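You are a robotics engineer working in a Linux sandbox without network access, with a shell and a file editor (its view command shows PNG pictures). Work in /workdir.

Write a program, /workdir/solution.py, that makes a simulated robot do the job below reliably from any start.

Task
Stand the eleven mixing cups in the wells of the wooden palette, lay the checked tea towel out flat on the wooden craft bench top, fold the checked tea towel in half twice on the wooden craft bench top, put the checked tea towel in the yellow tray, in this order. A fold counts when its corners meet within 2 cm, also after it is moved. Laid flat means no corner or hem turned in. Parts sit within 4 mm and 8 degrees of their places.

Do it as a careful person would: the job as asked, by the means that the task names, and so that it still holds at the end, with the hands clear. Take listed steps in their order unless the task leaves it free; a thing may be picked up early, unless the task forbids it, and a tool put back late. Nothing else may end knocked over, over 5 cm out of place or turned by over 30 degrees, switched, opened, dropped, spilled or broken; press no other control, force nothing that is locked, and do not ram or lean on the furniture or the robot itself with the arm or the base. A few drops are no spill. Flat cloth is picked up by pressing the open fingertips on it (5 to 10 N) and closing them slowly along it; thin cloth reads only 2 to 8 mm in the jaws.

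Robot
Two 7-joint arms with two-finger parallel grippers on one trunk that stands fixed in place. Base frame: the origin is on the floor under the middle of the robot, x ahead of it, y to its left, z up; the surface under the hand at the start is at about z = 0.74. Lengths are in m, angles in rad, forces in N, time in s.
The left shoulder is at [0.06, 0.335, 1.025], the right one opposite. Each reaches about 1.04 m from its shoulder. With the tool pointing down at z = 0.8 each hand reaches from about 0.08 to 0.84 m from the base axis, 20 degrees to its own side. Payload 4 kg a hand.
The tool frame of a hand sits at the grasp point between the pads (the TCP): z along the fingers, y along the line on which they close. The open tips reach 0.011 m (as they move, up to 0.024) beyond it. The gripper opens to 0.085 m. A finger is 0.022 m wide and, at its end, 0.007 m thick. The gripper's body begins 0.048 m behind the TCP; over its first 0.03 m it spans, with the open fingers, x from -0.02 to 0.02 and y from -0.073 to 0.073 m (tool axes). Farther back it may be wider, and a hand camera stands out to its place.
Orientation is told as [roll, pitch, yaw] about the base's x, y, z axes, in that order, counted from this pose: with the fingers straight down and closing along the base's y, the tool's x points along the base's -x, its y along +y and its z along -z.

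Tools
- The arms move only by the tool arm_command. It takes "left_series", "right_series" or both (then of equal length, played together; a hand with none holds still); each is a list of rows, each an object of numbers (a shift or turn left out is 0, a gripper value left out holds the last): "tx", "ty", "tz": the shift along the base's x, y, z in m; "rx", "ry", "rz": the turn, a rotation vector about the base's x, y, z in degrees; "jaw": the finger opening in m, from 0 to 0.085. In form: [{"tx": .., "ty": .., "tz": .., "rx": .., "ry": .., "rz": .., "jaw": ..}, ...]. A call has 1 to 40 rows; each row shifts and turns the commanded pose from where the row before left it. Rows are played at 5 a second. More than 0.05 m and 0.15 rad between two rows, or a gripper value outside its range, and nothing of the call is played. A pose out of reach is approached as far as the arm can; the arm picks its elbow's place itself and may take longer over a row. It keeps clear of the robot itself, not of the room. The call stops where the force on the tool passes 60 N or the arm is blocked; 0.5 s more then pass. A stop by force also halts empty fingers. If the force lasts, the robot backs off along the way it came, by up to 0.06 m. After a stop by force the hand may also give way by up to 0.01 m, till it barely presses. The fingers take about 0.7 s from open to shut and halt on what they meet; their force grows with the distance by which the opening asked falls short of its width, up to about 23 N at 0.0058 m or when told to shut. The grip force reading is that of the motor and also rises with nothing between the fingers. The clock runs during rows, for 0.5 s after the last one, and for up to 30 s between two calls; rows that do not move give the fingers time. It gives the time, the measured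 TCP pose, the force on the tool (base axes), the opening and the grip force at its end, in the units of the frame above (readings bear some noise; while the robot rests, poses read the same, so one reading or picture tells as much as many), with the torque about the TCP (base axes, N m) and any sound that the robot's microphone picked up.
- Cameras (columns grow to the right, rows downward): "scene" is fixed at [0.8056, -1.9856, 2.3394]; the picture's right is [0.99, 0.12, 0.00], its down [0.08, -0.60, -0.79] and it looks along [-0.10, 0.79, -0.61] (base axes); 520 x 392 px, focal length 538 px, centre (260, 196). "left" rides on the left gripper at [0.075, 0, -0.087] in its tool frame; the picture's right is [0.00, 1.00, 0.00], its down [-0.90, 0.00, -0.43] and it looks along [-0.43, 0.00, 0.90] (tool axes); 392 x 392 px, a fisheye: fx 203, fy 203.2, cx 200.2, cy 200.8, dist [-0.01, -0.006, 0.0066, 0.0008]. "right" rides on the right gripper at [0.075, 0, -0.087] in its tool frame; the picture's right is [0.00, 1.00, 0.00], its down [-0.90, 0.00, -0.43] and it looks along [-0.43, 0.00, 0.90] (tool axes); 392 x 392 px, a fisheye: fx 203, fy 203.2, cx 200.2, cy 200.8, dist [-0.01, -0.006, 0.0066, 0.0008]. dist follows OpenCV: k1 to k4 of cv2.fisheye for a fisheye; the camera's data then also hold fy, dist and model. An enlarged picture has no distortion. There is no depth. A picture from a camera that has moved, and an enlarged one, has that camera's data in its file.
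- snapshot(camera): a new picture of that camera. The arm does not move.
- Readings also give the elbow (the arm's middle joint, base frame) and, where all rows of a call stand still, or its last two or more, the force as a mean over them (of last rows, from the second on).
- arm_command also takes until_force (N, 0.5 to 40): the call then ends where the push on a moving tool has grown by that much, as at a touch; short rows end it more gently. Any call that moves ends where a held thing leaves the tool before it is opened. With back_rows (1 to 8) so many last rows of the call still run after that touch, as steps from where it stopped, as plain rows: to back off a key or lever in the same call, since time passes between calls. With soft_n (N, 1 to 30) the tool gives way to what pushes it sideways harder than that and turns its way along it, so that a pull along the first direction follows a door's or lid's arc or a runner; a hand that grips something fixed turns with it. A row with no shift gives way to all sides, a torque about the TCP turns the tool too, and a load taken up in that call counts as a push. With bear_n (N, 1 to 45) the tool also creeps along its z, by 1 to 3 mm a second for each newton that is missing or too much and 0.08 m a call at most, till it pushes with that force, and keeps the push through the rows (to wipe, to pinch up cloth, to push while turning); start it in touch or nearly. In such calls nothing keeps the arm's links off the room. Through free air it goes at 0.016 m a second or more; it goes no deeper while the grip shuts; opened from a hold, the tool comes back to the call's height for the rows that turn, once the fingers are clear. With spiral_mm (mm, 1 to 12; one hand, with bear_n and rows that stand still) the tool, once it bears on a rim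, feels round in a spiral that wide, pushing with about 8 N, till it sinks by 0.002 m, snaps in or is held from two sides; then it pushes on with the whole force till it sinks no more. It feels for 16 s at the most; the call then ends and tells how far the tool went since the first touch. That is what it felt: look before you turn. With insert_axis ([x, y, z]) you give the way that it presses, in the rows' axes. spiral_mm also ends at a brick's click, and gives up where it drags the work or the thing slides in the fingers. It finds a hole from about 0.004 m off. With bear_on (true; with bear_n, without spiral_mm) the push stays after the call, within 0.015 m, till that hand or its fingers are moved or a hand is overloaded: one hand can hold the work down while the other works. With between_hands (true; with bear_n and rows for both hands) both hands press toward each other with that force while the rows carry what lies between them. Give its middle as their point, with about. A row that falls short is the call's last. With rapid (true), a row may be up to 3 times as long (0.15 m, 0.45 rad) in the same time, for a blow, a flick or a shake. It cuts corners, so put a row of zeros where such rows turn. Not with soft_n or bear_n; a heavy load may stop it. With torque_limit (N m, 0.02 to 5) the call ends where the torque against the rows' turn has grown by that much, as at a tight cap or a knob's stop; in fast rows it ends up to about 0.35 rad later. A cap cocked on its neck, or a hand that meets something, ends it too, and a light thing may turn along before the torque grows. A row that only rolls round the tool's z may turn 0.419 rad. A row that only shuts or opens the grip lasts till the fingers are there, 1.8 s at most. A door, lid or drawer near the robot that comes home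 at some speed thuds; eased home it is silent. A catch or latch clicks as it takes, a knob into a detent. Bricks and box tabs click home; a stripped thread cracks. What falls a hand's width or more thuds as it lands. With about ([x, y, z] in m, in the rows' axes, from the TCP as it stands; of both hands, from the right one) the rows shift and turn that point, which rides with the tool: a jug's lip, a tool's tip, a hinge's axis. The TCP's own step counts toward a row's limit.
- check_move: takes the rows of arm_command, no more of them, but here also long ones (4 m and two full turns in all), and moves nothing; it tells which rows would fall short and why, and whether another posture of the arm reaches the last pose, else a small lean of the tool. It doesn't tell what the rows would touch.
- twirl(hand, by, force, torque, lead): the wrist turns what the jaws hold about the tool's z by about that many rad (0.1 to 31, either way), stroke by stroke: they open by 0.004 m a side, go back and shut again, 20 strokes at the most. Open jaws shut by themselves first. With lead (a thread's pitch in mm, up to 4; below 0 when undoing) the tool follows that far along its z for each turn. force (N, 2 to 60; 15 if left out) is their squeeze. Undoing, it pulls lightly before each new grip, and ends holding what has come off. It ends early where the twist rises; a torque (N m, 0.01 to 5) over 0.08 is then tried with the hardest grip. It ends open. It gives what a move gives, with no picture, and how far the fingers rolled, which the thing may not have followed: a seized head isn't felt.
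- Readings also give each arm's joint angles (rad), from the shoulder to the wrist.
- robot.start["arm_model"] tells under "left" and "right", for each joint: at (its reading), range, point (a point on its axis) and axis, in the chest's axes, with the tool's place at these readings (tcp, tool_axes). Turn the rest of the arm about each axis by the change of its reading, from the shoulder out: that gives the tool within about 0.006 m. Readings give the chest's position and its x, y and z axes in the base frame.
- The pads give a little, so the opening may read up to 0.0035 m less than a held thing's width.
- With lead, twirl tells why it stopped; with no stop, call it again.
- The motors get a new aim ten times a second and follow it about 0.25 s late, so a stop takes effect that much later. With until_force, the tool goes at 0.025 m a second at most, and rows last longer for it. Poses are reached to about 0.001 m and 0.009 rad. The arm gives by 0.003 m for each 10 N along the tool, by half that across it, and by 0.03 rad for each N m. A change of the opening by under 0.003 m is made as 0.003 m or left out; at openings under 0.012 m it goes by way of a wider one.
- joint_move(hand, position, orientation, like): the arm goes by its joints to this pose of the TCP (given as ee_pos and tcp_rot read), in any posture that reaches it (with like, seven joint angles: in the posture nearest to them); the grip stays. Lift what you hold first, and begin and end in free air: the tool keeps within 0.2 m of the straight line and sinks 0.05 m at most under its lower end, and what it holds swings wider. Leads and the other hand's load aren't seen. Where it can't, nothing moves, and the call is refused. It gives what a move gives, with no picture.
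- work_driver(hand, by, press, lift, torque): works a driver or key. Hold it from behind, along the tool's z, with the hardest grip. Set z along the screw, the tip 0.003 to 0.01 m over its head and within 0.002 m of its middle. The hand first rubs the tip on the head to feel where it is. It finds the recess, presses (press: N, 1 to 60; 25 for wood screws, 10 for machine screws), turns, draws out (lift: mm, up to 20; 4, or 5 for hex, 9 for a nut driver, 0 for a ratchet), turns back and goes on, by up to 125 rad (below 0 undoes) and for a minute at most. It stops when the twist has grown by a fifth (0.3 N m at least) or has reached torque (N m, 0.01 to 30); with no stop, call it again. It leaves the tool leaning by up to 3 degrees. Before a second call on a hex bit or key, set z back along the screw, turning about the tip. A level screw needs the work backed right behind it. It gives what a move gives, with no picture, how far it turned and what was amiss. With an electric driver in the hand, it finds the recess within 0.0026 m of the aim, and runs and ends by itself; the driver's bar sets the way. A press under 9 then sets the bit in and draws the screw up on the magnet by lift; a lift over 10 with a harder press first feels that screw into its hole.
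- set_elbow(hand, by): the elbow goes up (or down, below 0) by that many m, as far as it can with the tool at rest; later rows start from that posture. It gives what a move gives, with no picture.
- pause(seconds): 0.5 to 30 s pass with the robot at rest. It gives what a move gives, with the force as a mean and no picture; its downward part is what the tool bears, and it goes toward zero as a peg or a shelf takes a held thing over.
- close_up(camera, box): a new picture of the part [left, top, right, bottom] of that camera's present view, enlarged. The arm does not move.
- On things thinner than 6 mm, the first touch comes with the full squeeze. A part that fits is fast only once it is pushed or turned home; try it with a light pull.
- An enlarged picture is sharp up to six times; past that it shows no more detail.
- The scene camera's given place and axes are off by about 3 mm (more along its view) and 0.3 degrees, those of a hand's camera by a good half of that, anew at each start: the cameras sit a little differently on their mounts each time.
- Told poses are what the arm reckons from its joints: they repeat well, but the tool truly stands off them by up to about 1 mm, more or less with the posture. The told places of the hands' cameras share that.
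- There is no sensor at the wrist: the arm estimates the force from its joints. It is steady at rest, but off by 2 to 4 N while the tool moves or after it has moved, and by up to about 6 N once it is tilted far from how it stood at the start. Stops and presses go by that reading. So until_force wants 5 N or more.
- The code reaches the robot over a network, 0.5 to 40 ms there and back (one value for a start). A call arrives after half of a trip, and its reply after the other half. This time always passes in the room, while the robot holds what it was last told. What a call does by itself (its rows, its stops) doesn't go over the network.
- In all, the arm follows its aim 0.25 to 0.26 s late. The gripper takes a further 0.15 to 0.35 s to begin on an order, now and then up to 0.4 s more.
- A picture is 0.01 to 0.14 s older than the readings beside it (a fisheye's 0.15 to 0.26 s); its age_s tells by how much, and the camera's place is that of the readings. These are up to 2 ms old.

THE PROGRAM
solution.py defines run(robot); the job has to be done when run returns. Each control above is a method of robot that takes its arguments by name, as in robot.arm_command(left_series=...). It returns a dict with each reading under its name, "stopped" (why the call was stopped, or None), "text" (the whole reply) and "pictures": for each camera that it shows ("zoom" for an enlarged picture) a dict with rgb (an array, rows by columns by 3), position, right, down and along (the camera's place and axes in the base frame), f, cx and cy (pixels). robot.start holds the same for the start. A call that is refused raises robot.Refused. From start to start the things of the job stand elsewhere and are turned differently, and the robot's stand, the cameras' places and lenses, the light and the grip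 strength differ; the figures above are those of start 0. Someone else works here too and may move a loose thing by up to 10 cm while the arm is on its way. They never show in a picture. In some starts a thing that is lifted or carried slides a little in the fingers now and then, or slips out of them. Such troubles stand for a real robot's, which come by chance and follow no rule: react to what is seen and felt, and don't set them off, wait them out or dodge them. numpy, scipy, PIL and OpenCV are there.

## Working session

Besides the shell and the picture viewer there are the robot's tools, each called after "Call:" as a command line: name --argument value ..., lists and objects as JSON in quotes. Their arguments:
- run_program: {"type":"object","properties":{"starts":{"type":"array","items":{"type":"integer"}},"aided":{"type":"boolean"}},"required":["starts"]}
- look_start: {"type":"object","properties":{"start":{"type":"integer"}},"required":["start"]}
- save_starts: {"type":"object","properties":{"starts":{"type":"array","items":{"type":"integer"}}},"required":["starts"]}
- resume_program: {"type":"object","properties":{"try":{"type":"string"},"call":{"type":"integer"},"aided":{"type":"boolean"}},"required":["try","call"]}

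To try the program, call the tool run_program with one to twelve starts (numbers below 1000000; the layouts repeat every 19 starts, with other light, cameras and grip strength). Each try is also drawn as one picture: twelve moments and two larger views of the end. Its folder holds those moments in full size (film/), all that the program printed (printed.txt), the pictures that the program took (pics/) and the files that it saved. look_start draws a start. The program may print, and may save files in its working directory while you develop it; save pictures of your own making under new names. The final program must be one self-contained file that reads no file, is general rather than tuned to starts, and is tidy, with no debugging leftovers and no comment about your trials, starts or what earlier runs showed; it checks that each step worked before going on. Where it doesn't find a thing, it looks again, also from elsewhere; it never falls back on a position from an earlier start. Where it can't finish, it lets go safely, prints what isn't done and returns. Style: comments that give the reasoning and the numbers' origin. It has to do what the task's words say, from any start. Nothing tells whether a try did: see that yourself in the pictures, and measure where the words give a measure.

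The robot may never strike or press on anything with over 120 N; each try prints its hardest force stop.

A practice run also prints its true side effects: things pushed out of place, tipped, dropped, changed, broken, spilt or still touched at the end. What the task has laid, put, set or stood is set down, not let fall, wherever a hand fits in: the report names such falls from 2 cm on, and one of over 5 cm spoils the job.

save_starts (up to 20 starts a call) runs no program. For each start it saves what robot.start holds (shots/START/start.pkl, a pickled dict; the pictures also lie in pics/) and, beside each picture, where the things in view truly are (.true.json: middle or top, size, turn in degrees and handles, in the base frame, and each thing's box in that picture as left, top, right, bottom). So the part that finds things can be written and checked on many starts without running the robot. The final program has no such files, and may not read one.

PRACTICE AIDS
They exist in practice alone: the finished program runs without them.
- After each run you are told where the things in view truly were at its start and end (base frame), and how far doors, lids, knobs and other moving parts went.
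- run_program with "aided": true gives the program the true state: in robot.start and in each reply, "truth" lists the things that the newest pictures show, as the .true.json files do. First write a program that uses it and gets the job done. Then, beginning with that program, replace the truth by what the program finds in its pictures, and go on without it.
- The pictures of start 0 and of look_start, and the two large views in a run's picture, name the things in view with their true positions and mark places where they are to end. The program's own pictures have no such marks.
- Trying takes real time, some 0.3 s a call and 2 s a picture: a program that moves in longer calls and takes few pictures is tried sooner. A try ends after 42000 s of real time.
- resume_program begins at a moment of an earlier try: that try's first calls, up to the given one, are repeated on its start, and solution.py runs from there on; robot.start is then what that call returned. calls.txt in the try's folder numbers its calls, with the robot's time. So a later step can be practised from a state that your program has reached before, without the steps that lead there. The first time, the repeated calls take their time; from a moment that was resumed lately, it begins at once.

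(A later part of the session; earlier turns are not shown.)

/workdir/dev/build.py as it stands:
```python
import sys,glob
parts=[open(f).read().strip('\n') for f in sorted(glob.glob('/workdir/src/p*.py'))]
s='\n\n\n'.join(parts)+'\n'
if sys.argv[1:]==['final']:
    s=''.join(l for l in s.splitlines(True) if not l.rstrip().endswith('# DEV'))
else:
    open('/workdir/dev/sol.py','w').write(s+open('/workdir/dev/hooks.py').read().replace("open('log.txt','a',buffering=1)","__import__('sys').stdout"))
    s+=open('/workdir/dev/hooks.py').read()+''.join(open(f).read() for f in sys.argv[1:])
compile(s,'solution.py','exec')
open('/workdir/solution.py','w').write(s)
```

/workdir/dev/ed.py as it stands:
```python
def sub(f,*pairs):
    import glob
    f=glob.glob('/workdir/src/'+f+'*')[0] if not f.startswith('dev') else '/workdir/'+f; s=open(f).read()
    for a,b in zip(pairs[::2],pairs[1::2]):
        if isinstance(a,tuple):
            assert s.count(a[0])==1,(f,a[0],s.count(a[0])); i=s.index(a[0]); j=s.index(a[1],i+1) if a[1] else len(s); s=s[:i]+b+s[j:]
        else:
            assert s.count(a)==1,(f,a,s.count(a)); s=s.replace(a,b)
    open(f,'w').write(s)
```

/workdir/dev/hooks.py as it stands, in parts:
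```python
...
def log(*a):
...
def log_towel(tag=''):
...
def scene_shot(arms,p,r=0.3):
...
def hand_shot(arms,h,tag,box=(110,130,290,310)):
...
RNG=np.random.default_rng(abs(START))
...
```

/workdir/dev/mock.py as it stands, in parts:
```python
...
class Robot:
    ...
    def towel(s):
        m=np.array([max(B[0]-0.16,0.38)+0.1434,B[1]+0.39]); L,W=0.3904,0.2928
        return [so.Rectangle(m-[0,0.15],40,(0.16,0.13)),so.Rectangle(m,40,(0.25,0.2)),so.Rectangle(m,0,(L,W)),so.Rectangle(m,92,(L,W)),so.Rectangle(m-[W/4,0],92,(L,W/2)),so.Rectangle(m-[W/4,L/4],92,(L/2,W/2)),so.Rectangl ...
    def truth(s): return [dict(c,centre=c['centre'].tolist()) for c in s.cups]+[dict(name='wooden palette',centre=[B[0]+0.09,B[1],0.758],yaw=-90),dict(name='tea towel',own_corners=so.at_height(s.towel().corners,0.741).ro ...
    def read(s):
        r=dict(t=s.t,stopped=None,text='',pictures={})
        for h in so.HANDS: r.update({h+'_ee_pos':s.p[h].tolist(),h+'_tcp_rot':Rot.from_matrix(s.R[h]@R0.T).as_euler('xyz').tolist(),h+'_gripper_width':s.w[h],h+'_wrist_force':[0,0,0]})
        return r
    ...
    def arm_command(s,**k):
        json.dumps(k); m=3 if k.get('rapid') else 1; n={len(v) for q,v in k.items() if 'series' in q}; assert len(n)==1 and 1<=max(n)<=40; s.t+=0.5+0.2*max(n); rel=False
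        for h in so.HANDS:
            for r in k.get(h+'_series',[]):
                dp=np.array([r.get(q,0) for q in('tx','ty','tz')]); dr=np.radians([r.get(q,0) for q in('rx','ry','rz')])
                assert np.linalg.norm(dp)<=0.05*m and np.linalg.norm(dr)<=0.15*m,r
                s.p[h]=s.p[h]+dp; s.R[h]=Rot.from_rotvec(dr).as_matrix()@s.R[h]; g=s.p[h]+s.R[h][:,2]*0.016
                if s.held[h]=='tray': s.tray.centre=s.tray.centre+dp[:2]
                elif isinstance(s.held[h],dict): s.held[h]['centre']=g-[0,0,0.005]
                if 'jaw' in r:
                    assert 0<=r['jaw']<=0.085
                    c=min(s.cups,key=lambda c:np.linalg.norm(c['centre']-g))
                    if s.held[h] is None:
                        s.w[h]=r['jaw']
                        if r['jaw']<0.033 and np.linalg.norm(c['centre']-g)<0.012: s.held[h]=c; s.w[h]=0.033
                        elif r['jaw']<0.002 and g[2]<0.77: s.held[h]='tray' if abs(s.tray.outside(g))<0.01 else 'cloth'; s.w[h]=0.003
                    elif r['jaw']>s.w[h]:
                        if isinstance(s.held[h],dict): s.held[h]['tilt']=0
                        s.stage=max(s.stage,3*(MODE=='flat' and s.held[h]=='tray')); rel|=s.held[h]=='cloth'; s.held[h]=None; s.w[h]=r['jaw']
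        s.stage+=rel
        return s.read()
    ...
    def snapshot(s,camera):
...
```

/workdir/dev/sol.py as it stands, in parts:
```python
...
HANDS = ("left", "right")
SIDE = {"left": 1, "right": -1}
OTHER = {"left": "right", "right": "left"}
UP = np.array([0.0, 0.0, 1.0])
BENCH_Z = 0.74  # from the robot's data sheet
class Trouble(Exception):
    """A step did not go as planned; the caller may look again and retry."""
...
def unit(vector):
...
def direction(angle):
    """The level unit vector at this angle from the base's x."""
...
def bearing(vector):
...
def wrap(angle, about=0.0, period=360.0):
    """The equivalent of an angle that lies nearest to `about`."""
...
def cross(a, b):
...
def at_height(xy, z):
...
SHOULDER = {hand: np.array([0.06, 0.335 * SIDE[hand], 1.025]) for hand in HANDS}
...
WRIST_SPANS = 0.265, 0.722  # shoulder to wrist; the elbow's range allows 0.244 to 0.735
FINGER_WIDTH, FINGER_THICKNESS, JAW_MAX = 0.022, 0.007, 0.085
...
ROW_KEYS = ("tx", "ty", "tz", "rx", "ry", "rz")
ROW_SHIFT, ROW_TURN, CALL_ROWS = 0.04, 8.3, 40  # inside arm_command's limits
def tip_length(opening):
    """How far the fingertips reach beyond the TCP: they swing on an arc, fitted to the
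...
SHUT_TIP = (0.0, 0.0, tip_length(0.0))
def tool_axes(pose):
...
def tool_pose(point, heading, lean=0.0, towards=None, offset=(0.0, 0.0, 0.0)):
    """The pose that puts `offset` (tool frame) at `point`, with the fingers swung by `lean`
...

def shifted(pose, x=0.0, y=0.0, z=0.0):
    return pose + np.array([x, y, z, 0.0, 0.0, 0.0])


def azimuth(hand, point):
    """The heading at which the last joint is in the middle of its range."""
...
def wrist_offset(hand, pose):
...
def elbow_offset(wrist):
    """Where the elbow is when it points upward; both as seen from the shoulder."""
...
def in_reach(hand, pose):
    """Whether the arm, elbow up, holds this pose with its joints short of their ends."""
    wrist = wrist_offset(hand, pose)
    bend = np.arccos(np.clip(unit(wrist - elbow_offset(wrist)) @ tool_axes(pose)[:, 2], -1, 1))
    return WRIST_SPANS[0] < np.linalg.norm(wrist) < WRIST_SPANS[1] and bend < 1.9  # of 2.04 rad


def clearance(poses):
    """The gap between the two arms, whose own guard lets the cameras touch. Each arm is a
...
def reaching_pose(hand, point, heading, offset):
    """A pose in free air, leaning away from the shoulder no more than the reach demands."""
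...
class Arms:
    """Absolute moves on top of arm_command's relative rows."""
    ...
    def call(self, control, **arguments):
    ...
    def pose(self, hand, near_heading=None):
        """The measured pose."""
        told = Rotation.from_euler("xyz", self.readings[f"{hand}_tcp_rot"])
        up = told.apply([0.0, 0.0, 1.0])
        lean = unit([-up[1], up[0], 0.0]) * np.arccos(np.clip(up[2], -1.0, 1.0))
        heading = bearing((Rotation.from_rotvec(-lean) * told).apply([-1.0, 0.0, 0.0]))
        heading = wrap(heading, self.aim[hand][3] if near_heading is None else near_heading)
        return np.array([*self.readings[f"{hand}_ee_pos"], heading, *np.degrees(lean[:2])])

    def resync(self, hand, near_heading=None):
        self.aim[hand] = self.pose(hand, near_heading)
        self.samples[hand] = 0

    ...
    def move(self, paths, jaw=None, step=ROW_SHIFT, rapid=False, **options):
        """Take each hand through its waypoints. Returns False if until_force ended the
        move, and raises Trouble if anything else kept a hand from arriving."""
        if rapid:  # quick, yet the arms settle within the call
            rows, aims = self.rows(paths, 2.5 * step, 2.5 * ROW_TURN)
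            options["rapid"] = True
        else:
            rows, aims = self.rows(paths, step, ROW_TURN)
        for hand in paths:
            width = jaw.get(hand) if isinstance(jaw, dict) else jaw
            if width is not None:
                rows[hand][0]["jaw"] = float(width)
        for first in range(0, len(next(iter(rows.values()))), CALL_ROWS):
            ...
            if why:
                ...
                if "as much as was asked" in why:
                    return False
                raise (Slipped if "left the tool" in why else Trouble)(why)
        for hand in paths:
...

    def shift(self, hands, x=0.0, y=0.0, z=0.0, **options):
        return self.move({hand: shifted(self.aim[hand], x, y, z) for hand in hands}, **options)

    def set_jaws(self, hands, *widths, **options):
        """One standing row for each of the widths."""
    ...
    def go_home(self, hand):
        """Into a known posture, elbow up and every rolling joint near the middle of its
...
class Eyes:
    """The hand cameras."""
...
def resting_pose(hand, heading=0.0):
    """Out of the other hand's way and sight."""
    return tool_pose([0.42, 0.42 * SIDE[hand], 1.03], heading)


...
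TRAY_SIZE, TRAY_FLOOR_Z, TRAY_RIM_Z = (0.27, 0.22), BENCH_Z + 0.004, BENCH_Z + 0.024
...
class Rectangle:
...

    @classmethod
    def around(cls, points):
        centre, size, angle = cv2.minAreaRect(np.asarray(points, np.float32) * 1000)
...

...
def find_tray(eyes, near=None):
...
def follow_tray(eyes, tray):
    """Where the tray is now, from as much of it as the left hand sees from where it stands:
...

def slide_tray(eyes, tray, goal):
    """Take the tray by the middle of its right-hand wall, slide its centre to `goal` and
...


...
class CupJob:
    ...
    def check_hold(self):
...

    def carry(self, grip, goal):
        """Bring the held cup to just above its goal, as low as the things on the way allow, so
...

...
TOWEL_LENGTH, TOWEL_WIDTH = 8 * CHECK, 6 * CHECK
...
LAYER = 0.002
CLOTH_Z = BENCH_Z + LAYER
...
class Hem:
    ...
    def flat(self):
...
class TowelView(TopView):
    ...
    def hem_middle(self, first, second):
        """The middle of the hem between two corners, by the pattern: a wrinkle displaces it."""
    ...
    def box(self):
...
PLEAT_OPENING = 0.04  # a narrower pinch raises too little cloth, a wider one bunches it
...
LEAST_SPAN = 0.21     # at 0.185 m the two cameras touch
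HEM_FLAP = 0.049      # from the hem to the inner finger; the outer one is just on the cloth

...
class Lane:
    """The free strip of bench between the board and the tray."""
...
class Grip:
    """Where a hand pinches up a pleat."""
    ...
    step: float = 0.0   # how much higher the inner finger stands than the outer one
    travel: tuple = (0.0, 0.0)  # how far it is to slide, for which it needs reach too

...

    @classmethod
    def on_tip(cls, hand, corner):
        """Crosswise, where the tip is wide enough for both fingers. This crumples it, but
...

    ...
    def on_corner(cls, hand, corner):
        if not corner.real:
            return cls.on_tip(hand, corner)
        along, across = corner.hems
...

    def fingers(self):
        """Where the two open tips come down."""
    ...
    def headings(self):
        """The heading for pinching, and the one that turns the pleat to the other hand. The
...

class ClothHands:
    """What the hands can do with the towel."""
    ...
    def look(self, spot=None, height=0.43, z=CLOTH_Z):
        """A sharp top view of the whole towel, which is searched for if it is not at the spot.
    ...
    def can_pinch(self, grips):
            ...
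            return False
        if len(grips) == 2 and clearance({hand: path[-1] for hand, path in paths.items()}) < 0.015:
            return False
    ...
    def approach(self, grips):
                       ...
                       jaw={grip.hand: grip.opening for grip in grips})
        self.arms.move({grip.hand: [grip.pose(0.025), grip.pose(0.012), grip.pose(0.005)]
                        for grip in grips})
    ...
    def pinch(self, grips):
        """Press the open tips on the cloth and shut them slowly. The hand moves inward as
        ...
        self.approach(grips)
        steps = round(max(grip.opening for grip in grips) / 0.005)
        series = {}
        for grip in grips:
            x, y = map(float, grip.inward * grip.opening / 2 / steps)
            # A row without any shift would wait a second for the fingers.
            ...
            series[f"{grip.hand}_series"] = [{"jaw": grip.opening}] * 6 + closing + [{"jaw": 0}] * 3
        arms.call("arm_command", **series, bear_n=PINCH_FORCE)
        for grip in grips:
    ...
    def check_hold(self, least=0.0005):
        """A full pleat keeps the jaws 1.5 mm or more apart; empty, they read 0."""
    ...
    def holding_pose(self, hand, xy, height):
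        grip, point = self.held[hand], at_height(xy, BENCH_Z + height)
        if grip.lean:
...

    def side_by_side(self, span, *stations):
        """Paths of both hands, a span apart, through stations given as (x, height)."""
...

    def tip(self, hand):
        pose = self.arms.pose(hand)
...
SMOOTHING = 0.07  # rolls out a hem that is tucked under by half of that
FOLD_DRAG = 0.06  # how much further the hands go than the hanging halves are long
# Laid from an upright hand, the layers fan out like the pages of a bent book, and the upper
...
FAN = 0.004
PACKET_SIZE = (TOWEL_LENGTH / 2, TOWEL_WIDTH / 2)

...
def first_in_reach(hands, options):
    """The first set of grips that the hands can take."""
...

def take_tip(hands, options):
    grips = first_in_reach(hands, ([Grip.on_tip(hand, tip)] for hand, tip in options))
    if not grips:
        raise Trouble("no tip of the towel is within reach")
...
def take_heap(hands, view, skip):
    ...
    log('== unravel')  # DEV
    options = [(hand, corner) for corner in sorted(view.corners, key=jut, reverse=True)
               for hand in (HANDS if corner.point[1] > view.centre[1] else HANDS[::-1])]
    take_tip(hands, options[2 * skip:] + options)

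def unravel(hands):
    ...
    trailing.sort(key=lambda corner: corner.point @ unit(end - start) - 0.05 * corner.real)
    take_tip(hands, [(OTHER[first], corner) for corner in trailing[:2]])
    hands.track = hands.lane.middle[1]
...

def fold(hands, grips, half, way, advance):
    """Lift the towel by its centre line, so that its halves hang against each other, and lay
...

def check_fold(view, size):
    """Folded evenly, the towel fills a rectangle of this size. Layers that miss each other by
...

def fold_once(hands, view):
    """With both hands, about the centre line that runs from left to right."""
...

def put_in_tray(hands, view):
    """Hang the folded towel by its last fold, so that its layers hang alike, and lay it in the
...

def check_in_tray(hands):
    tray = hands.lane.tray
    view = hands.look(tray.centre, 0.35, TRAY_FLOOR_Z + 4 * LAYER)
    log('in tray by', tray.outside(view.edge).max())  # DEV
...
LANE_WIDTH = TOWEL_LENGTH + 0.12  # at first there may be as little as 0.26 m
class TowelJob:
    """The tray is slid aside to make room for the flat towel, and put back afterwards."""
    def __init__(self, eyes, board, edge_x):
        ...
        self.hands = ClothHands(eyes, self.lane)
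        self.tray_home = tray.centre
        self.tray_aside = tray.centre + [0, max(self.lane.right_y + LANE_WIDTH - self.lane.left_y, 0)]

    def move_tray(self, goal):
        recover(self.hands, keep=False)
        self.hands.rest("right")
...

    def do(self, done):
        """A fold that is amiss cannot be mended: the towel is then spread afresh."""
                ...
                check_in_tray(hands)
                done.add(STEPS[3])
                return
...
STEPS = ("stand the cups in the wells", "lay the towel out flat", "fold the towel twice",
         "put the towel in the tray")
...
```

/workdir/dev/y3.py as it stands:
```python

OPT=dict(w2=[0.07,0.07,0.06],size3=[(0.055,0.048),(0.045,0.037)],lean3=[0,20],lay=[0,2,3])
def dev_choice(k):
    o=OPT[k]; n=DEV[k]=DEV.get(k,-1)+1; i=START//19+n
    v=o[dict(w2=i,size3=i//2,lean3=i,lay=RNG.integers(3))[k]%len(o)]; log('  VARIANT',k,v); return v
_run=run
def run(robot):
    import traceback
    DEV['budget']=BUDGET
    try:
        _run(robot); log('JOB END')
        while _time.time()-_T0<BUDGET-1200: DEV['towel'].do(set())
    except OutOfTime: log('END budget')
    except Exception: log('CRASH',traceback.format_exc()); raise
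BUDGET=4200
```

View /workdir/view/m.jpg

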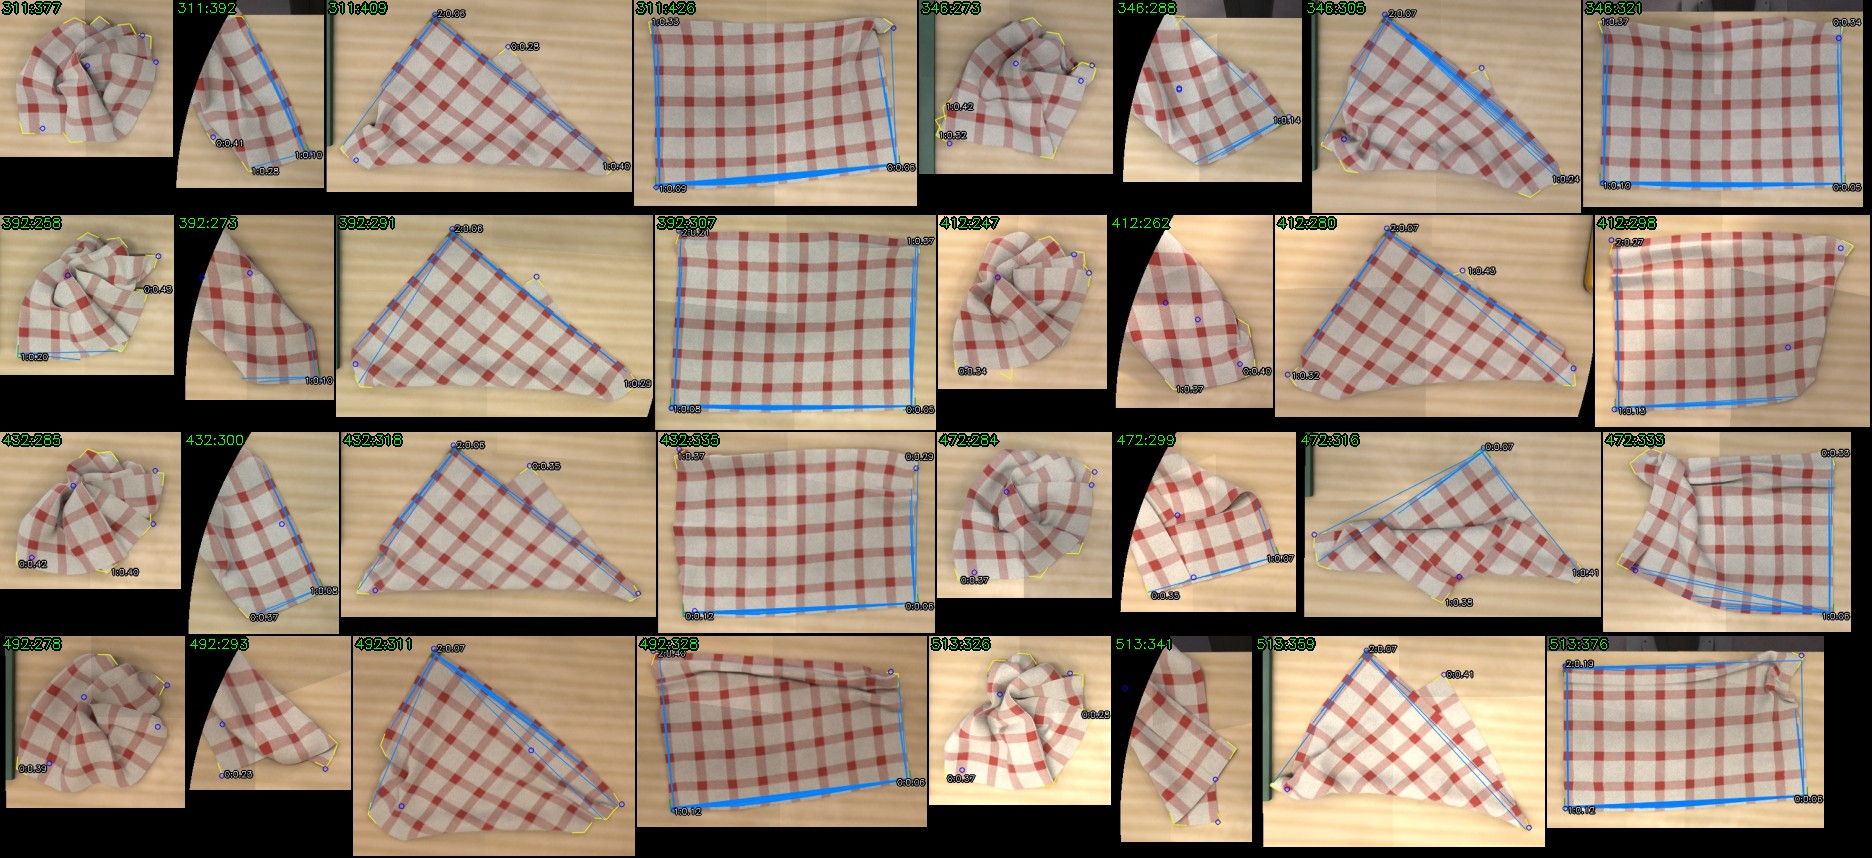

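```bash
cd /workdir && cp -r src /tmp/src_016 && cat > /tmp/e.py <<'E'
import sys; sys.path.insert(0,'/workdir/dev')
from ed import sub
sub('p1',
'def shifted(pose','''def pose_of(position, axes, near_heading):
    """The pose that has these tool axes."""
    up = -axes[:, 2]
    lean = unit([-up[1], up[0], 0.0]) * np.arccos(np.clip(up[2], -1.0, 1.0))
    heading = bearing(Rotation.from_rotvec(-lean).apply(axes[:, 0]))
    return np.array([*position, wrap(heading, near_heading), *np.degrees(lean[:2])])


def shifted(pose''',
('        told = Rotation.from_euler','    def resync'),'''        told = Rotation.from_euler("xyz", self.readings[f"{hand}_tcp_rot"]).as_matrix()
        return pose_of(self.readings[f"{hand}_ee_pos"], told @ np.diag([-1.0, 1.0, -1.0]),
                       self.aim[hand][3] if near_heading is None else near_heading)

''',
('        if rapid:  # quick','        for hand in paths:\n            width'),'''        # Rapid rows turn no faster than others, since that would swing the elbow out.
        rows, aims = self.rows(paths, 2.5 * step if rapid else step, ROW_TURN)
        if rapid:
            options["rapid"] = True
            for hand in paths:
                self.raise_elbow(hand)
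''',
'    def shift(self, hands','''    def raise_elbow(self, hand):
        """The elbow drifts as the arm picks its own posture, and a wall may stand 0.2 m beside it."""
        upright = SHOULDER[hand] + elbow_offset(wrist_offset(hand, self.pose(hand)))
        if np.linalg.norm(self.readings[f"{hand}_elbow"] - upright) > 0.08:
            log('  elbow', hand, self.readings[f"{hand}_elbow"] - upright)  # DEV
            self.call("set_elbow", hand=hand, by=0.1)

    def shift(self, hands''')
sub('p2','[0.42, 0.42 * SIDE[hand], 1.03]','[0.42, 0.34 if hand == "left" else -0.42, 1.03]')
sub('p3',('def slide_tray',''),'''def wall_grip(tray):
    """The pose that holds the tray by the middle of its right-hand wall, which is 3 mm thick."""
    leftward, breadth = tray.leftward
    wall = tray.centre - (breadth / 2 - 0.002) * leftward
    return tool_pose(at_height(wall, TRAY_FLOOR_Z + 0.009), bearing(leftward) - 90, offset=SHUT_TIP)


def slide_tray(eyes, tray, goal):
    """Slide the tray on to the rectangle `goal`, and return where it is then seen."""
    arms = eyes.arms
    for _ in range(5):
        grip = wall_grip(tray)
        if np.linalg.norm(tray.centre - goal.centre) < 0.012 and abs(grip - wall_grip(goal))[3] < 4:
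            return tray
        arms.move({"left": shifted(grip, z=0.07)}, jaw=0.024, rapid=True)
        if follow_tray(eyes, tray) is tray:
            arms.move({"left": shifted(grip, z=0.02)})
            if arms.move({"left": grip}, until_force=10):
                arms.set_jaws(["left"], 0, 0, 0)
                if 0.001 < arms.opening("left") < 0.006:
                    arms.move({"left": wall_grip(goal)}, step=0.02)
                arms.set_jaws(["left"], 0.02)
        arms.shift(["left"], z=0.07)
        tray, _ = find_tray(eyes, goal.centre)
    raise Trouble("the tray did not slide to where it should")
''')
sub('p7',
'''    travel: tuple''','''    top: float = 0.0    # how high the cloth may be piled there
    travel: tuple''',
('    def on_tip(','    @classmethod\n    def on_corner'),'''    def on_tip(cls, hand, tip, inward, depth):
        """Crosswise, this far in from a tip, which takes hold of any number of layers. It also
        creases them for good, and a corner creased within 2 cm of its point never lies flat."""
        return cls(hand, tip.point + depth * inward, inward, np.zeros(2), 0.055, top=0.1 * depth)

''',
'return cls.on_tip(hand, corner)','return cls.on_tip(hand, corner, corner.inward, 0.05)',
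('        if len(grips) == 2 and clearance','            return False\n        fingers'),'''        poses = {hand: self.arms.aim[hand] for hand in self.held}
        poses.update({hand: path[-1] for hand, path in paths.items()})
        if len(poses) == 2 and clearance(poses) < LEAST_CLEARANCE:
''',
'''[grip.pose(0.025), grip.pose(0.012), grip.pose(0.005)]''','''[grip.pose(grip.top + height) for height in (0.025, 0.012, 0.005)]''',
'''HEM_FLAP = 0.049 ''','''LEAST_CLEARANCE = 0.015
HEM_FLAP = 0.049 ''',
'''        steps = round(max(grip.opening for grip in grips) / 0.005)
''','''        steps = round(max(grip.opening for grip in grips) / 0.005)
        pressing = 6 + round(max(grip.top for grip in grips) / 0.003)  # it creeps 3 mm a row
''',
('            x, y = map(float, grip.inward','        arms.call("arm_command", **series, bear_n'),'''            widths = np.linspace(grip.opening, 0, steps + 1)
            # Wide jaws lengthen faster than the hand gives way, so it draws back by most of that.
            # And a row without any shift would wait a second for the fingers.
            back = np.maximum(0.7 * np.diff(tip_length(widths)) - 0.0002, 0) - 0.0001
            shifts = at_height(grip.inward, 0) * grip.opening / 2 / steps \\
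                - np.outer(back, tool_axes(arms.aim[grip.hand])[:, 2])
            closing = [dict(zip(ROW_KEYS, shift), jaw=width)
                       for width, shift in zip(widths[1:].tolist(), shifts.tolist())]
            series[f"{grip.hand}_series"] = [{"jaw": grip.opening}] * pressing + closing + [{"jaw": 0}] * 3
''',
('        grip, point = self.held[hand], at_height','    def side_by_side'),'''        return reaching_pose(hand, at_height(xy, BENCH_Z + height), self.held[hand].headings()[1], SHUT_TIP)

''',
('    def carry(self','    def tip(self'),'''    def take_ridge(self, ends, way, stations, tilt, **kind):
        """Pinch up a ridge at its two ends, with the hands as upright as they can be if they
        are to take it through the stations without touching each other."""
        for leans in sorted(itertools.product(range(0, 40, 10), repeat=2), key=np.linalg.norm):
            for order, flips in itertools.product((1, -1), itertools.product((1, -1), repeat=2)):
                grips = []
                for hand, point, lean, flip in zip(HANDS, ends[::order], leans, flips):
                    along = flip * unit(np.mean(ends, axis=0) - point)
                    heading = wrap(bearing(along), azimuth(hand, point))
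                    grips.append(Grip(hand, point, along, heading=heading, lean=flip * lean, **kind))
                ridge = Ridge(grips, way, tilt)
                if ridge.can_follow([(ridge.middle, 0.0, 0.0), *stations]) and self.can_pinch(grips):
                    log('  ridge', [(g.hand, g.point, round(g.heading), g.lean) for g in grips])  # DEV
                    self.pinch(grips)
                    return ridge
        raise Trouble("the two hands find no room on the towel")

    def carry(self, ridge, stations):
        self.arms.move(ridge.paths(stations), step=0.02)
        log('  tips', [self.tip(h) for h in self.held], [self.arms.opening(h) for h in self.held]); log_towel('carried')  # DEV
        self.check_hold()

    def leave(self, ridge):
        """Open the jaws a little and draw them off forwards, so that the ridge tips over that way."""
        self.arms.set_jaws(HANDS, 0.03)
        self.held.clear()
        self.arms.move({hand: [shifted(self.arms.aim[hand], *ahead * ridge.way, up)
                               for ahead, up in ((0.04, 0.025), (0.06, 0.09))] for hand in HANDS}, step=0.015)

''',
'class ClothHands:','''class Ridge:
    """A pleat right across the towel, which both hands move as one piece. It is laid down along
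    a way, square to that, and with its crest tilted forwards."""

    def __init__(self, grips, way, tilt):
        self.grips, self.way, self.tilt = grips, way, tilt
        self.middle = (grips[0].point + grips[1].point) / 2
        # The shorter way round; in doubt, the one that brings the left hand to the left.
        angle = wrap(bearing(grips[0].point - grips[1].point), 90)
        self.turn = wrap(bearing(way) + 90, 90 + 0.7 * (angle - 90), 180) - angle

    def pose(self, grip, middle, height, progress=1.0):
        """At a station: the ridge's middle, its height, and how much of turn and tilt is made."""
        turn = Rotation.from_euler("z", progress * self.turn, degrees=True)
        tilt = Rotation.from_rotvec(progress * self.tilt * np.cross(UP, at_height(self.way, 0)), degrees=True)
        axes = (tilt * turn).as_matrix() @ tool_axes(tool_pose(np.zeros(3), grip.heading, grip.lean))
        corner = FINGER_WIDTH / 2 * abs(direction(grip.lean)[1])
        tip = at_height(middle, BENCH_Z + height + corner) + turn.apply(at_height(grip.point - self.middle, 0))
        return pose_of(tip - axes @ SHUT_TIP, axes, grip.heading + progress * self.turn)

    def paths(self, stations):
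        return {grip.hand: [self.pose(grip, *station) for station in stations] for grip in self.grips}

    def can_follow(self, stations):
        for station in stations:
            poses = {grip.hand: self.pose(grip, *station) for grip in self.grips}
            if clearance(poses) < LEAST_CLEARANCE or not all(map(in_reach, poses, poses.values())):
                return False
        return True


class ClothHands:''')
sub('p1','''    return WRIST_SPANS[0] < np.linalg.norm(wrist) < WRIST_SPANS[1] and bend < 1.9  # of 2.04 rad''',
'''    return (WRIST_SPANS[0] < np.linalg.norm(wrist) < WRIST_SPANS[1]
            and bend < 1.9 and abs(pose[3] - azimuth(hand, pose)) < 160)  # of 2.04 rad and 175 degrees''')
sub('p8',
('FOLD_DRAG','PACKET_SIZE'),'''FOLD_DRAG = 0.10  # how much further the hands go than the hanging halves are long
''',
('def take_tip','    if not grips:'),'''def take_tip(hands, options):
    grips = first_in_reach(hands, ([grip] for grip in options))
''',
('    options = [(hand, corner) for corner in sorted','    take_tip(hands, options[2'),'''    # A heap hides its corners up to 6 cm in from its tips.
    options = [Grip.on_tip(hand, tip, unit(view.centre - tip.point), 0.05 if tip.real else dev_choice('heap'))
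               for tip in sorted(view.corners, key=jut, reverse=True)
               for hand in (HANDS if tip.point[1] > view.centre[1] else HANDS[::-1])]
''',
'''    take_tip(hands, [(OTHER[first], corner) for corner in trailing[:2]])''','''    take_tip(hands, [Grip.on_tip(OTHER[first], tip, tip.inward, 0.05 if tip.real else 0.07)
                     for tip in trailing[:2]])''',
('def fold(hands','def check_fold'),'''def fold(hands, ends, opening, half, end, way, tilt):
    """Lift the towel by its centre line, so that its halves hang against each other, and lay
    them down together, with the hands going along a way to `end`. No hem is touched, and the
    pinched ridge becomes the fold."""
    line, hanging = np.mean(ends, axis=0), half - 0.4 * opening
    start = end - (hanging + FOLD_DRAG) * way
    lifting = [(line + share * (start - line), hanging + 0.035, share) for share in np.linspace(0, 1, 5)]
    # The way sets out shallow, so that the hems are brushed backwards as they touch and do not buckle.
    laying = [(start + 0.02 * way, hanging + 0.006), (start + 0.08 * way, hanging - 0.025),
              (end - 0.05 * way, 0.03), (end - 0.03 * way, 0.018), (end, 0.018)]
    ridge = hands.take_ridge(ends, way, lifting + laying, tilt, inward=np.zeros(2), opening=opening)
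    hands.carry(ridge, lifting)
    scene_shot(hands.arms, at_height(start, BENCH_Z + half / 2), 0.18); hand_shot(hands.arms, 'right', 'held', (70, 60, 330, 320))  # DEV
    hands.carry(ridge, laying)
    hand_shot(hands.arms, 'right', 'laid', (70, 60, 330, 320))  # DEV
    hands.leave(ridge)
    return end - (hanging - half / 2) * way


''',
('def fold_once','def check_in_tray'),'''def centre_line(view, inset):
    """Two points between the middles of the long sides, this far in from each."""
    corners = view.outer_corners
    first = int(np.linalg.norm(corners[1].point - corners[2].point) > np.mean(view.box.size))
    ends = np.array([view.hem_middle(corners[i], corners[(i + 1) % 4]) for i in (first, first + 2)])
    return ends + inset * np.outer([1, -1], unit(ends[1] - ends[0]))


def fold_once(hands, view):
    """Across its length, so that the strip is wide enough for two hands again. It comes to lie
    from left to right, close before the robot, where both arms reach all of it."""
    lane = hands.lane
    end = np.array([max(lane.edge_x + 0.02, 0.35) + TOWEL_LENGTH / 2 - 0.012,
                    max(lane.right_y + 0.035 + TOWEL_WIDTH / 2, -0.04)])
    log('== fold 1', view.box.angle)  # DEV
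    middle = fold(hands, centre_line(view, 0.04), PLEAT_OPENING, TOWEL_LENGTH / 2, end, direction(0), dev_choice('tilt1'))
    view = hands.look(middle, 0.35, CLOTH_Z + LAYER)
    check_fold(view, (TOWEL_WIDTH, TOWEL_LENGTH / 2))
    return view


def fold_again(hands, view):
    """Towards the tray. It takes a wide pinch to get hold of the lower layer too."""
    near_right, _, _, near_left = view.outer_corners
    across = direction(bearing(view.box.leftward[0]) - 90)
    ends = view.hem_middle(near_right, near_left) + np.outer([0.03, TOWEL_LENGTH / 2 - 0.035], across)
    end = np.array([ends[:, 0].mean(), max(hands.lane.right_y + 0.21, -0.03)])
    log('== fold 2', ends.mean(axis=0) - view.box.centre)  # DEV
    middle = fold(hands, ends, dev_choice('w2'), TOWEL_WIDTH / 2, end, direction(90), dev_choice('tilt2'))
    view = hands.look(middle, 0.3, CLOTH_Z + 3 * LAYER)
    check_fold(view, PACKET_SIZE)
    return view


def put_in_tray(hands, view):
    """Take the folded towel by its last fold and draw it low over the rim of the tray, which
    stands next to it: if it hung, its inner layers could slide out. The outer fingers come down
    on the bench beside the fold and scoop up all four layers."""
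    along, extent = view.box.leftward
    opening, flap = dev_choice('size3')
    log('== carry')  # DEV
    line = view.box.centre + (extent / 2 - flap + opening / 2) * along
    ends = line + (PACKET_SIZE[0] / 2 - 0.033) * np.outer([1, -1], direction(bearing(along) - 90))
    way = hands.lane.tray.leftward[0]
    end = hands.lane.tray.centre + (PACKET_SIZE[1] / 2 - flap + 0.01) * way
    over = [(line - opening / 2 * along, 0.05, 0.0), (end - 0.08 * way, 0.05)]
    down = [(end - 0.02 * way, 0.03), (end, 0.017)]
    ridge = hands.take_ridge(ends, way, over + down, 0, inward=-along, opening=opening, step=4 * LAYER)
    hand_shot(hands.arms, 'right', 'held', (70, 60, 330, 320))  # DEV
    hands.carry(ridge, over)
    hand_shot(hands.arms, 'right', 'over', (70, 60, 330, 320))  # DEV
    hands.carry(ridge, down)
    hands.leave(ridge)


''',
'hands.look(tray.centre, 0.35,','hands.look(tray.centre, 0.3,')
sub('p9',
('        self.tray_home = tray.centre','    def move_tray'),'''        self.tray_home = tray
        spare = max(self.lane.right_y + LANE_WIDTH + TRAY_SIZE[1] / 2 - tray.centre[1], 0)
        self.tray_aside = Rectangle(tray.centre + [0, spare], 0.0, TRAY_SIZE)

''',
'''    def do(self, done):''','''    def put_away(self, view):
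        beside = [view.box.centre[0], view.edge[:, 1].max() + 0.05 + TRAY_SIZE[1] / 2]
        self.move_tray(Rectangle(np.array(beside), 0.0, TRAY_SIZE))
        put_in_tray(self.hands, self.hands.look(view.centre, 0.3, CLOTH_Z + 3 * LAYER))
        check_in_tray(self.hands)
        self.move_tray(self.tray_home)
        check_in_tray(self.hands)

    def do(self, done):''',
('                put_in_tray(hands, view)','                done.add(STEPS[3])'),'''                self.put_away(view)
''')
sub('dev/hooks.py',('OPT=dict',''),'''OPT=dict(w2=[0.08],size3=[(0.055,0.048)],lay=[0,2,3],heap=[0.1],tilt1=[20],tilt2=[40])
def dev_choice(k):
    o=OPT[k]; v=o[RNG.integers(len(o))]
    if len(o)>1: log('  VARIANT',k,v)
    return v
''')
E
python3 /tmp/e.py && cat dev/build.py dev/y4.py; grep -n "in_reach" src/p5*
```

```text
48:        if abs(heading - middle) > 160 or not in_reach("right", grip.pose):Traceback (most recent call last):
  File "/tmp/e.py", line 159, in <module>
    sub('p8',
    ~~~^^^^^^
    ('FOLD_DRAG','PACKET_SIZE'),'''FOLD_DRAG = 0.10  # how much further the hands go than the hanging halves are long
    ^^^^^^^^^^^^^^^^^^^^^^^^^^^^^^^^^^^^^^^^^^^^^^^^^^^^^^^^^^^^^^^^^^^^^^^^^^^^^^^^^^^^^^^^^^^^^^^^^^^^^^^^^^^^^^^^^
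    ...<86 lines>...
    ''',
    ^^^^
    'hands.look(tray.centre, 0.35,','hands.look(tray.centre, 0.3,')
    ^^^^^^^^^^^^^^^^^^^^^^^^^^^^^^^^^^^^^^^^^^^^^^^^^^^^^^^^^^^^^^^
  File "/workdir/dev/ed.py", line 6, in sub
    assert s.count(a[0])==1,(f,a[0],s.count(a[0])); i=s.index(a[0]); j=s.index(a[1],i+1) if a[1] else len(s); s=s[:i]+b+s[j:]
           ^^^^^^^^^^^^^^^^
AssertionError: ('/workdir/src/p8_towel_job.py', 'FOLD_DRAG', 2)
```

```bash
cd /workdir && cp /tmp/src_016/* src/ && sed -i "s/^('FOLD_DRAG','PACKET_SIZE')/('FOLD_DRAG = 0.06','PACKET_SIZE')/" /tmp/e.py && python3 /tmp/e.py && cat dev/build.py && cat > dev/y5.py <<'E'

# resume experiments on start 81
def run(robot):
    global _T0
    import traceback
    _T0=_time.time()
    eyes=Eyes(Arms(robot)); arms=eyes.arms
    if 'mock' in _os.getcwd():
        for h in HANDS: arms.go_home(h)
        robot.stage=3
    for h in HANDS: arms.resync(h,-90*SIDE[h]*0.5); eyes.snapshot(h)
    job=TowelJob.__new__(TowelJob); job.eyes=eyes
    job.lane=Lane(0.297,-0.294,Rectangle(np.array([0.5,0.3572]),12.8,TRAY_SIZE)); hands=job.hands=ClothHands(eyes,job.lane)
    job.tray_home=Rectangle(np.array([0.5018,0.2236]),13.0,TRAY_SIZE)
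    try:
        view=hands.look()
        if view.share>0.8: view=fold_once(hands,view)
        if view.share>0.4: view=fold_again(hands,view)
        if CARRY: job.put_away(view)
    except Trouble as t: log('TROUBLE',t)
    except Exception: log('CRASH',traceback.format_exc())
CARRY=True
E
python3 dev/build.py dev/y5.py && time N=60 python3 dev/mock.py 81 flat
```

```text
Traceback (most recent call last):
  File "/tmp/e.py", line 266, in <module>
    sub('dev/hooks.py',('OPT=dict',''),'''OPT=dict(w2=[0.08],size3=[(0.055,0.048)],lay=[0,2,3],heap=[0.1],tilt1=[20],tilt2=[40])
    ~~~^^^^^^^^^^^^^^^^^^^^^^^^^^^^^^^^^^^^^^^^^^^^^^^^^^^^^^^^^^^^^^^^^^^^^^^^^^^^^^^^^^^^^^^^^^^^^^^^^^^^^^^^^^^^^^^^^^^^^^^^^
  File "/workdir/dev/ed.py", line 6, in sub
    assert s.count(a[0])==1,(f,a[0],s.count(a[0])); i=s.index(a[0]); j=s.index(a[1],i+1) if a[1] else len(s); s=s[:i]+b+s[j:]
           ^^^^^^^^^^^^^^^^
AssertionError: ('/workdir/dev/hooks.py', 'OPT=dict', 0)
Traceback (most recent call last):
  File "/workdir/dev/build.py", line 8, in <module>
    s+=open('/workdir/dev/hooks.py').read()+''.join(open(f).read() for f in sys.argv[1:])
                                            ~~~~~~~^^^^^^^^^^^^^^^^^^^^^^^^^^^^^^^^^^^^^^
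  File "/workdir/dev/build.py", line 8, in <genexpr>
    s+=open('/workdir/dev/hooks.py').read()+''.join(open(f).read() for f in sys.argv[1:])
                                                    ~~~~^^^
FileNotFoundError: [Errno 2] No such file or directory: 'dev/y5.py'
```

```bash
cd /workdir && cat >> dev/hooks.py <<'E'
OPT=dict(w2=[0.08],size3=[(0.055,0.048)],lay=[0,2,3],heap=[0.1],tilt1=[20],tilt2=[40])
def dev_choice(k):
    o=OPT[k]; v=o[RNG.integers(len(o))]
    if len(o)>1: log('  VARIANT',k,v)
    return v
E
python3 - <<'E'
import sys; sys.path.insert(0,'/workdir/dev')
from ed import sub
sub('dev/y3.py',('OPT=dict','_run=run'),'')
sub('dev/mock.py',"h+'_wrist_force':[0,0,0]})","h+'_wrist_force':[0,0,0],h+'_elbow':(so.SHOULDER[h]+so.elbow_offset(s.p[h]-0.31*s.R[h][:,2]-so.SHOULDER[h])).tolist()})",
"so.Rectangle(m-[W/4,0],92,(L,W/2)),so.Rectangle(m-[W/4,L/4],92,(L/2,W/2))","so.Rectangle(q,92,(W,L/2)),so.Rectangle(q-[0,0.03],2,(L/2,W/2))",
"L,W=0.3904,0.2928\n","L,W=0.3904,0.2928; q=np.array([max(B[0]-0.19,0.35)+L/4,max(B[1]+0.316,-0.04)])\n",
"s.tray.centre=s.tray.centre+dp[:2]","s.tray.angle+=np.degrees(dr[2]); s.tray.centre=g[:2]+0.108*s.tray.leftward[0]")
E
cat > dev/y5.py <<'E'

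# resume experiments on start 81
def run(robot):
    global _T0
    import traceback
    _T0=_time.time()
    eyes=Eyes(Arms(robot)); arms=eyes.arms
    if 'mock' in _os.getcwd():
        for h in HANDS: arms.go_home(h)
        robot.stage=3; robot.tray.centre=np.array([0.5,0.3572])
    for h in HANDS: arms.resync(h,-90*SIDE[h]*0.5); eyes.snapshot(h)
    job=TowelJob.__new__(TowelJob); job.eyes=eyes
    job.lane=Lane(0.297,-0.294,Rectangle(np.array([0.5,0.3572]),12.8,TRAY_SIZE)); hands=job.hands=ClothHands(eyes,job.lane)
    job.tray_home=Rectangle(np.array([0.5018,0.2236]),13.0,TRAY_SIZE)
    try:
        view=hands.look()
        if view.share>0.8: view=fold_once(hands,view)
        if view.share>0.4: view=fold_again(hands,view)
        if CARRY: job.put_away(view)
    except Trouble as t: log('TROUBLE',t)
    except Exception: log('CRASH',traceback.format_exc())
CARRY=True
E
python3 dev/build.py dev/y5.py && time N=60 python3 dev/mock.py 81 flat | grep -v TRUE
```

```text
[12 18s 7r] look [([0.37, 0.15], 0, 0.05), ([0.383, -0.241], 1, 0.05), ([0.663, 0.161], 1, 0.05), ([0.677, -0.23], 2, 0.06)] hems [6.0, 8.0, 8.0, 6.0, 8.0, 6.0, 6.0, 8.0]
[12 18s 7r] == fold 1 -88.0021
[12 18s 7r]   middle [-0.0004 -0.0002] 0.0379
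[12 18s 7r]   middle [0.0009 0.    ] 0.0334
[13 18s 7r]   ridge [('left', array([ 0.4174, -0.0437]), 2, 10), ('right', array([ 0.6298, -0.0364]), 182, 0)]
[16 26s 7r] pinched [('left', array([ 0.4174, -0.0437]), 0.003, array([0, 0, 0]), 0.7685163032915963), ('right', array([ 0.6298, -0.0364]), 0.003, array([0, 0, 0]), 0.766
[17 27s 7r]   lifted [0.003, 0.003]
[18 34s 7r]   tips [array([0.254 , 0.0662, 0.9561]), array([ 0.254 , -0.1462,  0.9542])] [0.003, 0.003]
[21 39s 9r]   tips [array([0.5332, 0.0662, 0.7599]), array([ 0.5332, -0.1462,  0.758 ])] [0.003, 0.003]
[31 44s 15r] look [([0.345, 0.102], 0, 0.05), ([0.54, 0.109], 1, 0.05), ([0.355, -0.189], 1, 0.05), ([0.55, -0.182], 2, 0.06)] hems [6.0, 4.0, 6.0, 4.0, 4.0, 6.0, 6.0, 4.
[31 44s 15r] RESULT [195. 195.] share 0.499 body [-0. -1.] box [ 0. -0.]
[31 44s 15r]   middle [ 0.0008 -0.    ] 0.0353
[31 44s 15r] == fold 2 [-0.0017 -0.0002]
[32 44s 15r]   ridge [('left', array([ 0.3809, -0.0424]), -178, -10), ('right', array([ 0.511 , -0.0379]), 2, 0)]
[35 53s 15r] pinched [('left', array([ 0.3809, -0.0424]), 0.003, array([0, 0, 0]), 0.7633633291644482), ('right', array([ 0.511 , -0.0379]), 0.003, array([0, 0, 0]), 0.76
[36 54s 15r]   lifted [0.003, 0.003]
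[37 59s 15r]   tips [array([ 0.3808, -0.2444,  0.8913]), array([ 0.511 , -0.2444,  0.8894])] [0.003, 0.003]
[40 62s 16r]   tips [array([ 0.3808, -0.03  ,  0.7599]), array([ 0.511, -0.03 ,  0.758])] [0.003, 0.003]
[50 70s 22r] look [([0.541, 0.006], 0, 0.04), ([0.349, -0.001], 1, 0.05), ([0.546, -0.139], 1, 0.05), ([0.354, -0.145], 2, 0.06)] hems [3.0, 4.0, 3.0, 4.0, 4.0, 3.0, 4.0,
[50 70s 22r] RESULT [147. 195. 245.] share 0.243 body [-2. -3.] box [-2. -3.]
[54 74s 23r] yellow tray Rectangle(centre=array([0.5001, 0.3571]), angle=13.038655281066895, size=(0.2714837646484375, 0.22161410522460936))
[57 76s 24r] follow tray [0. 0. 0.]
[66 85s 25r] yellow tray Rectangle(centre=array([0.447 , 0.1648]), angle=0.0, size=(0.2714999694824219, 0.22199998474121094))
[73 88s 30r] look [([0.541, 0.006], 0, 0.04), ([0.546, -0.139], 1, 0.05), ([0.349, -0.001], 1, 0.05), ([0.354, -0.145], 2, 0.06)] hems [3.0, 4.0, 4.0, 3.0, 3.0, 4.0, 3.0,
[73 88s 30r] == carry
[74 88s 30r]   ridge [('left', array([ 0.5104, -0.0159]), 2, 0), ('right', array([ 0.3812, -0.0204]), 182, -10)]
[77 97s 30r] pinched [('left', array([ 0.5104, -0.0159]), 0.003, array([0, 0, 0]), 0.7691491354846027), ('right', array([ 0.3812, -0.0204]), 0.003, array([0, 0, 0]), 0.77
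[78 98s 30r]   lifted [0.003, 0.003]
[80 101s 31r]   tips [array([0.5116, 0.12  , 0.79  ]), array([0.3824, 0.12  , 0.7919])] [0.003, 0.003]
[82 102s 31r]   tips [array([0.5116, 0.2   , 0.757 ]), array([0.3824, 0.2   , 0.7589])] [0.003, 0.003]
[91 109s 36r] look [([0.542, 0.235], 0, 0.07), ([0.354, 0.235], 1, 0.09), ([0.541, 0.095], 1, 0.09), ([0.354, 0.095], 2, 0.11)] hems [4.0, 3.0, 3.0, 4.0, 4.0, 3.0, 4.0, 3
[91 109s 36r] in tray by -0.041
[91 109s 36r] RESULT [146. 195. 244.] share 0.227 body [-7. -8.] box [-8. -9.]
[95 113s 37r] yellow tray Rectangle(centre=array([0.4477, 0.1648]), angle=0.0, size=(0.27149993896484376, 0.22199996948242187))
[98 115s 37r] follow tray [ 0.001   0.     -0.0484]
[107 123s 38r] yellow tray Rectangle(centre=array([0.5019, 0.2236]), angle=13.069357872009277, size=(0.271590576171875, 0.2216505584716797))
[114 126s 43r] look [([0.577, 0.313], 0, 0.07), ([0.395, 0.271], 1, 0.09), ([0.609, 0.176], 1, 0.09), ([0.426, 0.134], 2, 0.1)] hems [3.0, 4.0, 3.0, 4.0, 4.0, 3.0, 3.0, 4
[114 126s 43r] in tray by -0.0401
[114 126s 43r] RESULT [147. 195. 245.] share 0.228 body [-7. -9.] box [-7. -8.]
mock time 126.10000000000004
real	0m43.925s
user	0m43.454s
sys	0m0.456s
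```

```bash
cd /workdir && python3 - <<'E'
import sys; sys.path.insert(0,'/workdir/dev')
from ed import sub
sub('p7',
'''    def can_pinch(self, grips):
''','''    def can_pinch(self, grips, onward=None):
        """Whether the hands can take these grips, and go on along paths."""
''',
'''        fingers = np.vstack([grip.fingers() for grip in grips])
''','''        for hand, path in (onward or {}).items():
            paths[hand] += path
        fingers = np.vstack([grip.fingers() for grip in grips])
''',
'''                if ridge.can_follow([(ridge.middle, 0.0, 0.0), *stations]) and self.can_pinch(grips):''',
'''                if ridge.can_follow([(ridge.middle, 0.0, 0.0), *stations]) \\
                        and self.can_pinch(grips, ridge.paths(stations)):''')
E
python3 dev/build.py dev/y5.py && python3 -c "import ast;ast.parse(open('solution.py').read())"
```

```text
(no output)
```

Call:
resume_program --try "012_start81" --call 114 --aided true

```text
start 81: the program ran to its end; ended at 339 s after 122 calls; force stops 0; side effects: none; picture: runs/019_start81/film.png
truly, at the start (base frame, m): mixing cup middle [0.368, -0.331, 0.764], turned -90.0 degrees; mixing cup middle [0.368, -0.397, 0.764], turned -90.0 degrees; mixing cup middle [0.336, -0.478, 0.764], turned -91.0 degrees; mixing cup middle [0.368, -0.529, 0.764], turned -90.0 degrees; mixing cup middle [0.422, -0.309, 0.764], turned -26.0 degrees; mixing cup middle [0.428, -0.379, 0.764], turned -16.0 degrees; mixing cup middle [0.416, -0.549, 0.764], turned 102.0 degrees; mixing cup middle [0.48, -0.331, 0.764], turned -90.0 degrees; mixing cup middle [0.48, -0.397, 0.764], turned -90.0 degrees; mixing cup middle [0.417, -0.488, 0.764], turned 96.0 degrees; mixing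 cup middle [0.48, -0.529, 0.764], turned -90.0 degrees; checked tea towel middle [0.54, -0.084, 0.758], its own corners [[0.523, -0.113, 0.741], [0.479, 0.004, 0.741], [0.54, 0.028, 0.741], [0.642, -0.193, 0.741]], 28% lying open; wooden craft bench top top [0.695, -0.105, 0.74], turned -90.0 degrees; towel tray top [0.502, 0.22, 0.744], turned -77.0 degrees; yellow tray middle [0.502, 0.22, 0.752], turned -77.0 degrees; cup board middle [0.51, -0.43, 0.748], turned -90.0 degrees
truly, at the end (base frame, m): mixing cup middle [0.368, -0.331, 0.764], turned -90.0 degrees; mixing cup middle [0.368, -0.397, 0.764], turned -90.0 degrees; mixing cup middle [0.336, -0.478, 0.764], turned -91.0 degrees; mixing cup middle [0.368, -0.529, 0.764], turned -90.0 degrees; mixing cup middle [0.422, -0.309, 0.764], turned -26.0 degrees; mixing cup middle [0.428, -0.379, 0.764], turned -16.0 degrees; mixing cup middle [0.416, -0.549, 0.764], turned 102.0 degrees; mixing cup middle [0.48, -0.331, 0.764], turned -90.0 degrees; mixing cup middle [0.48, -0.397, 0.764], turned -90.0 degrees; mixing cup middle [0.417, -0.488, 0.764], turned 96.0 degrees; mixing cup middle [0.48, -0.529, 0.764], turned -90.0 degrees; checked tea towel middle [0.497, 0.221, 0.749], its own corners [[0.422, 0.127, 0.745], [0.422, 0.13, 0.747], [0.423, 0.13, 0.748], [0.411, 0.163, 0.753]], 26% lying open; wooden craft bench top top [0.695, -0.105, 0.74], turned -90.0 degrees; towel tray top [0.501, 0.225, 0.744], turned -77.0 degrees; yellow tray middle [0.501, 0.225, 0.752], turned -77.0 degrees; cup board middle [0.51, -0.43, 0.748], turned -90.0 degrees
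```

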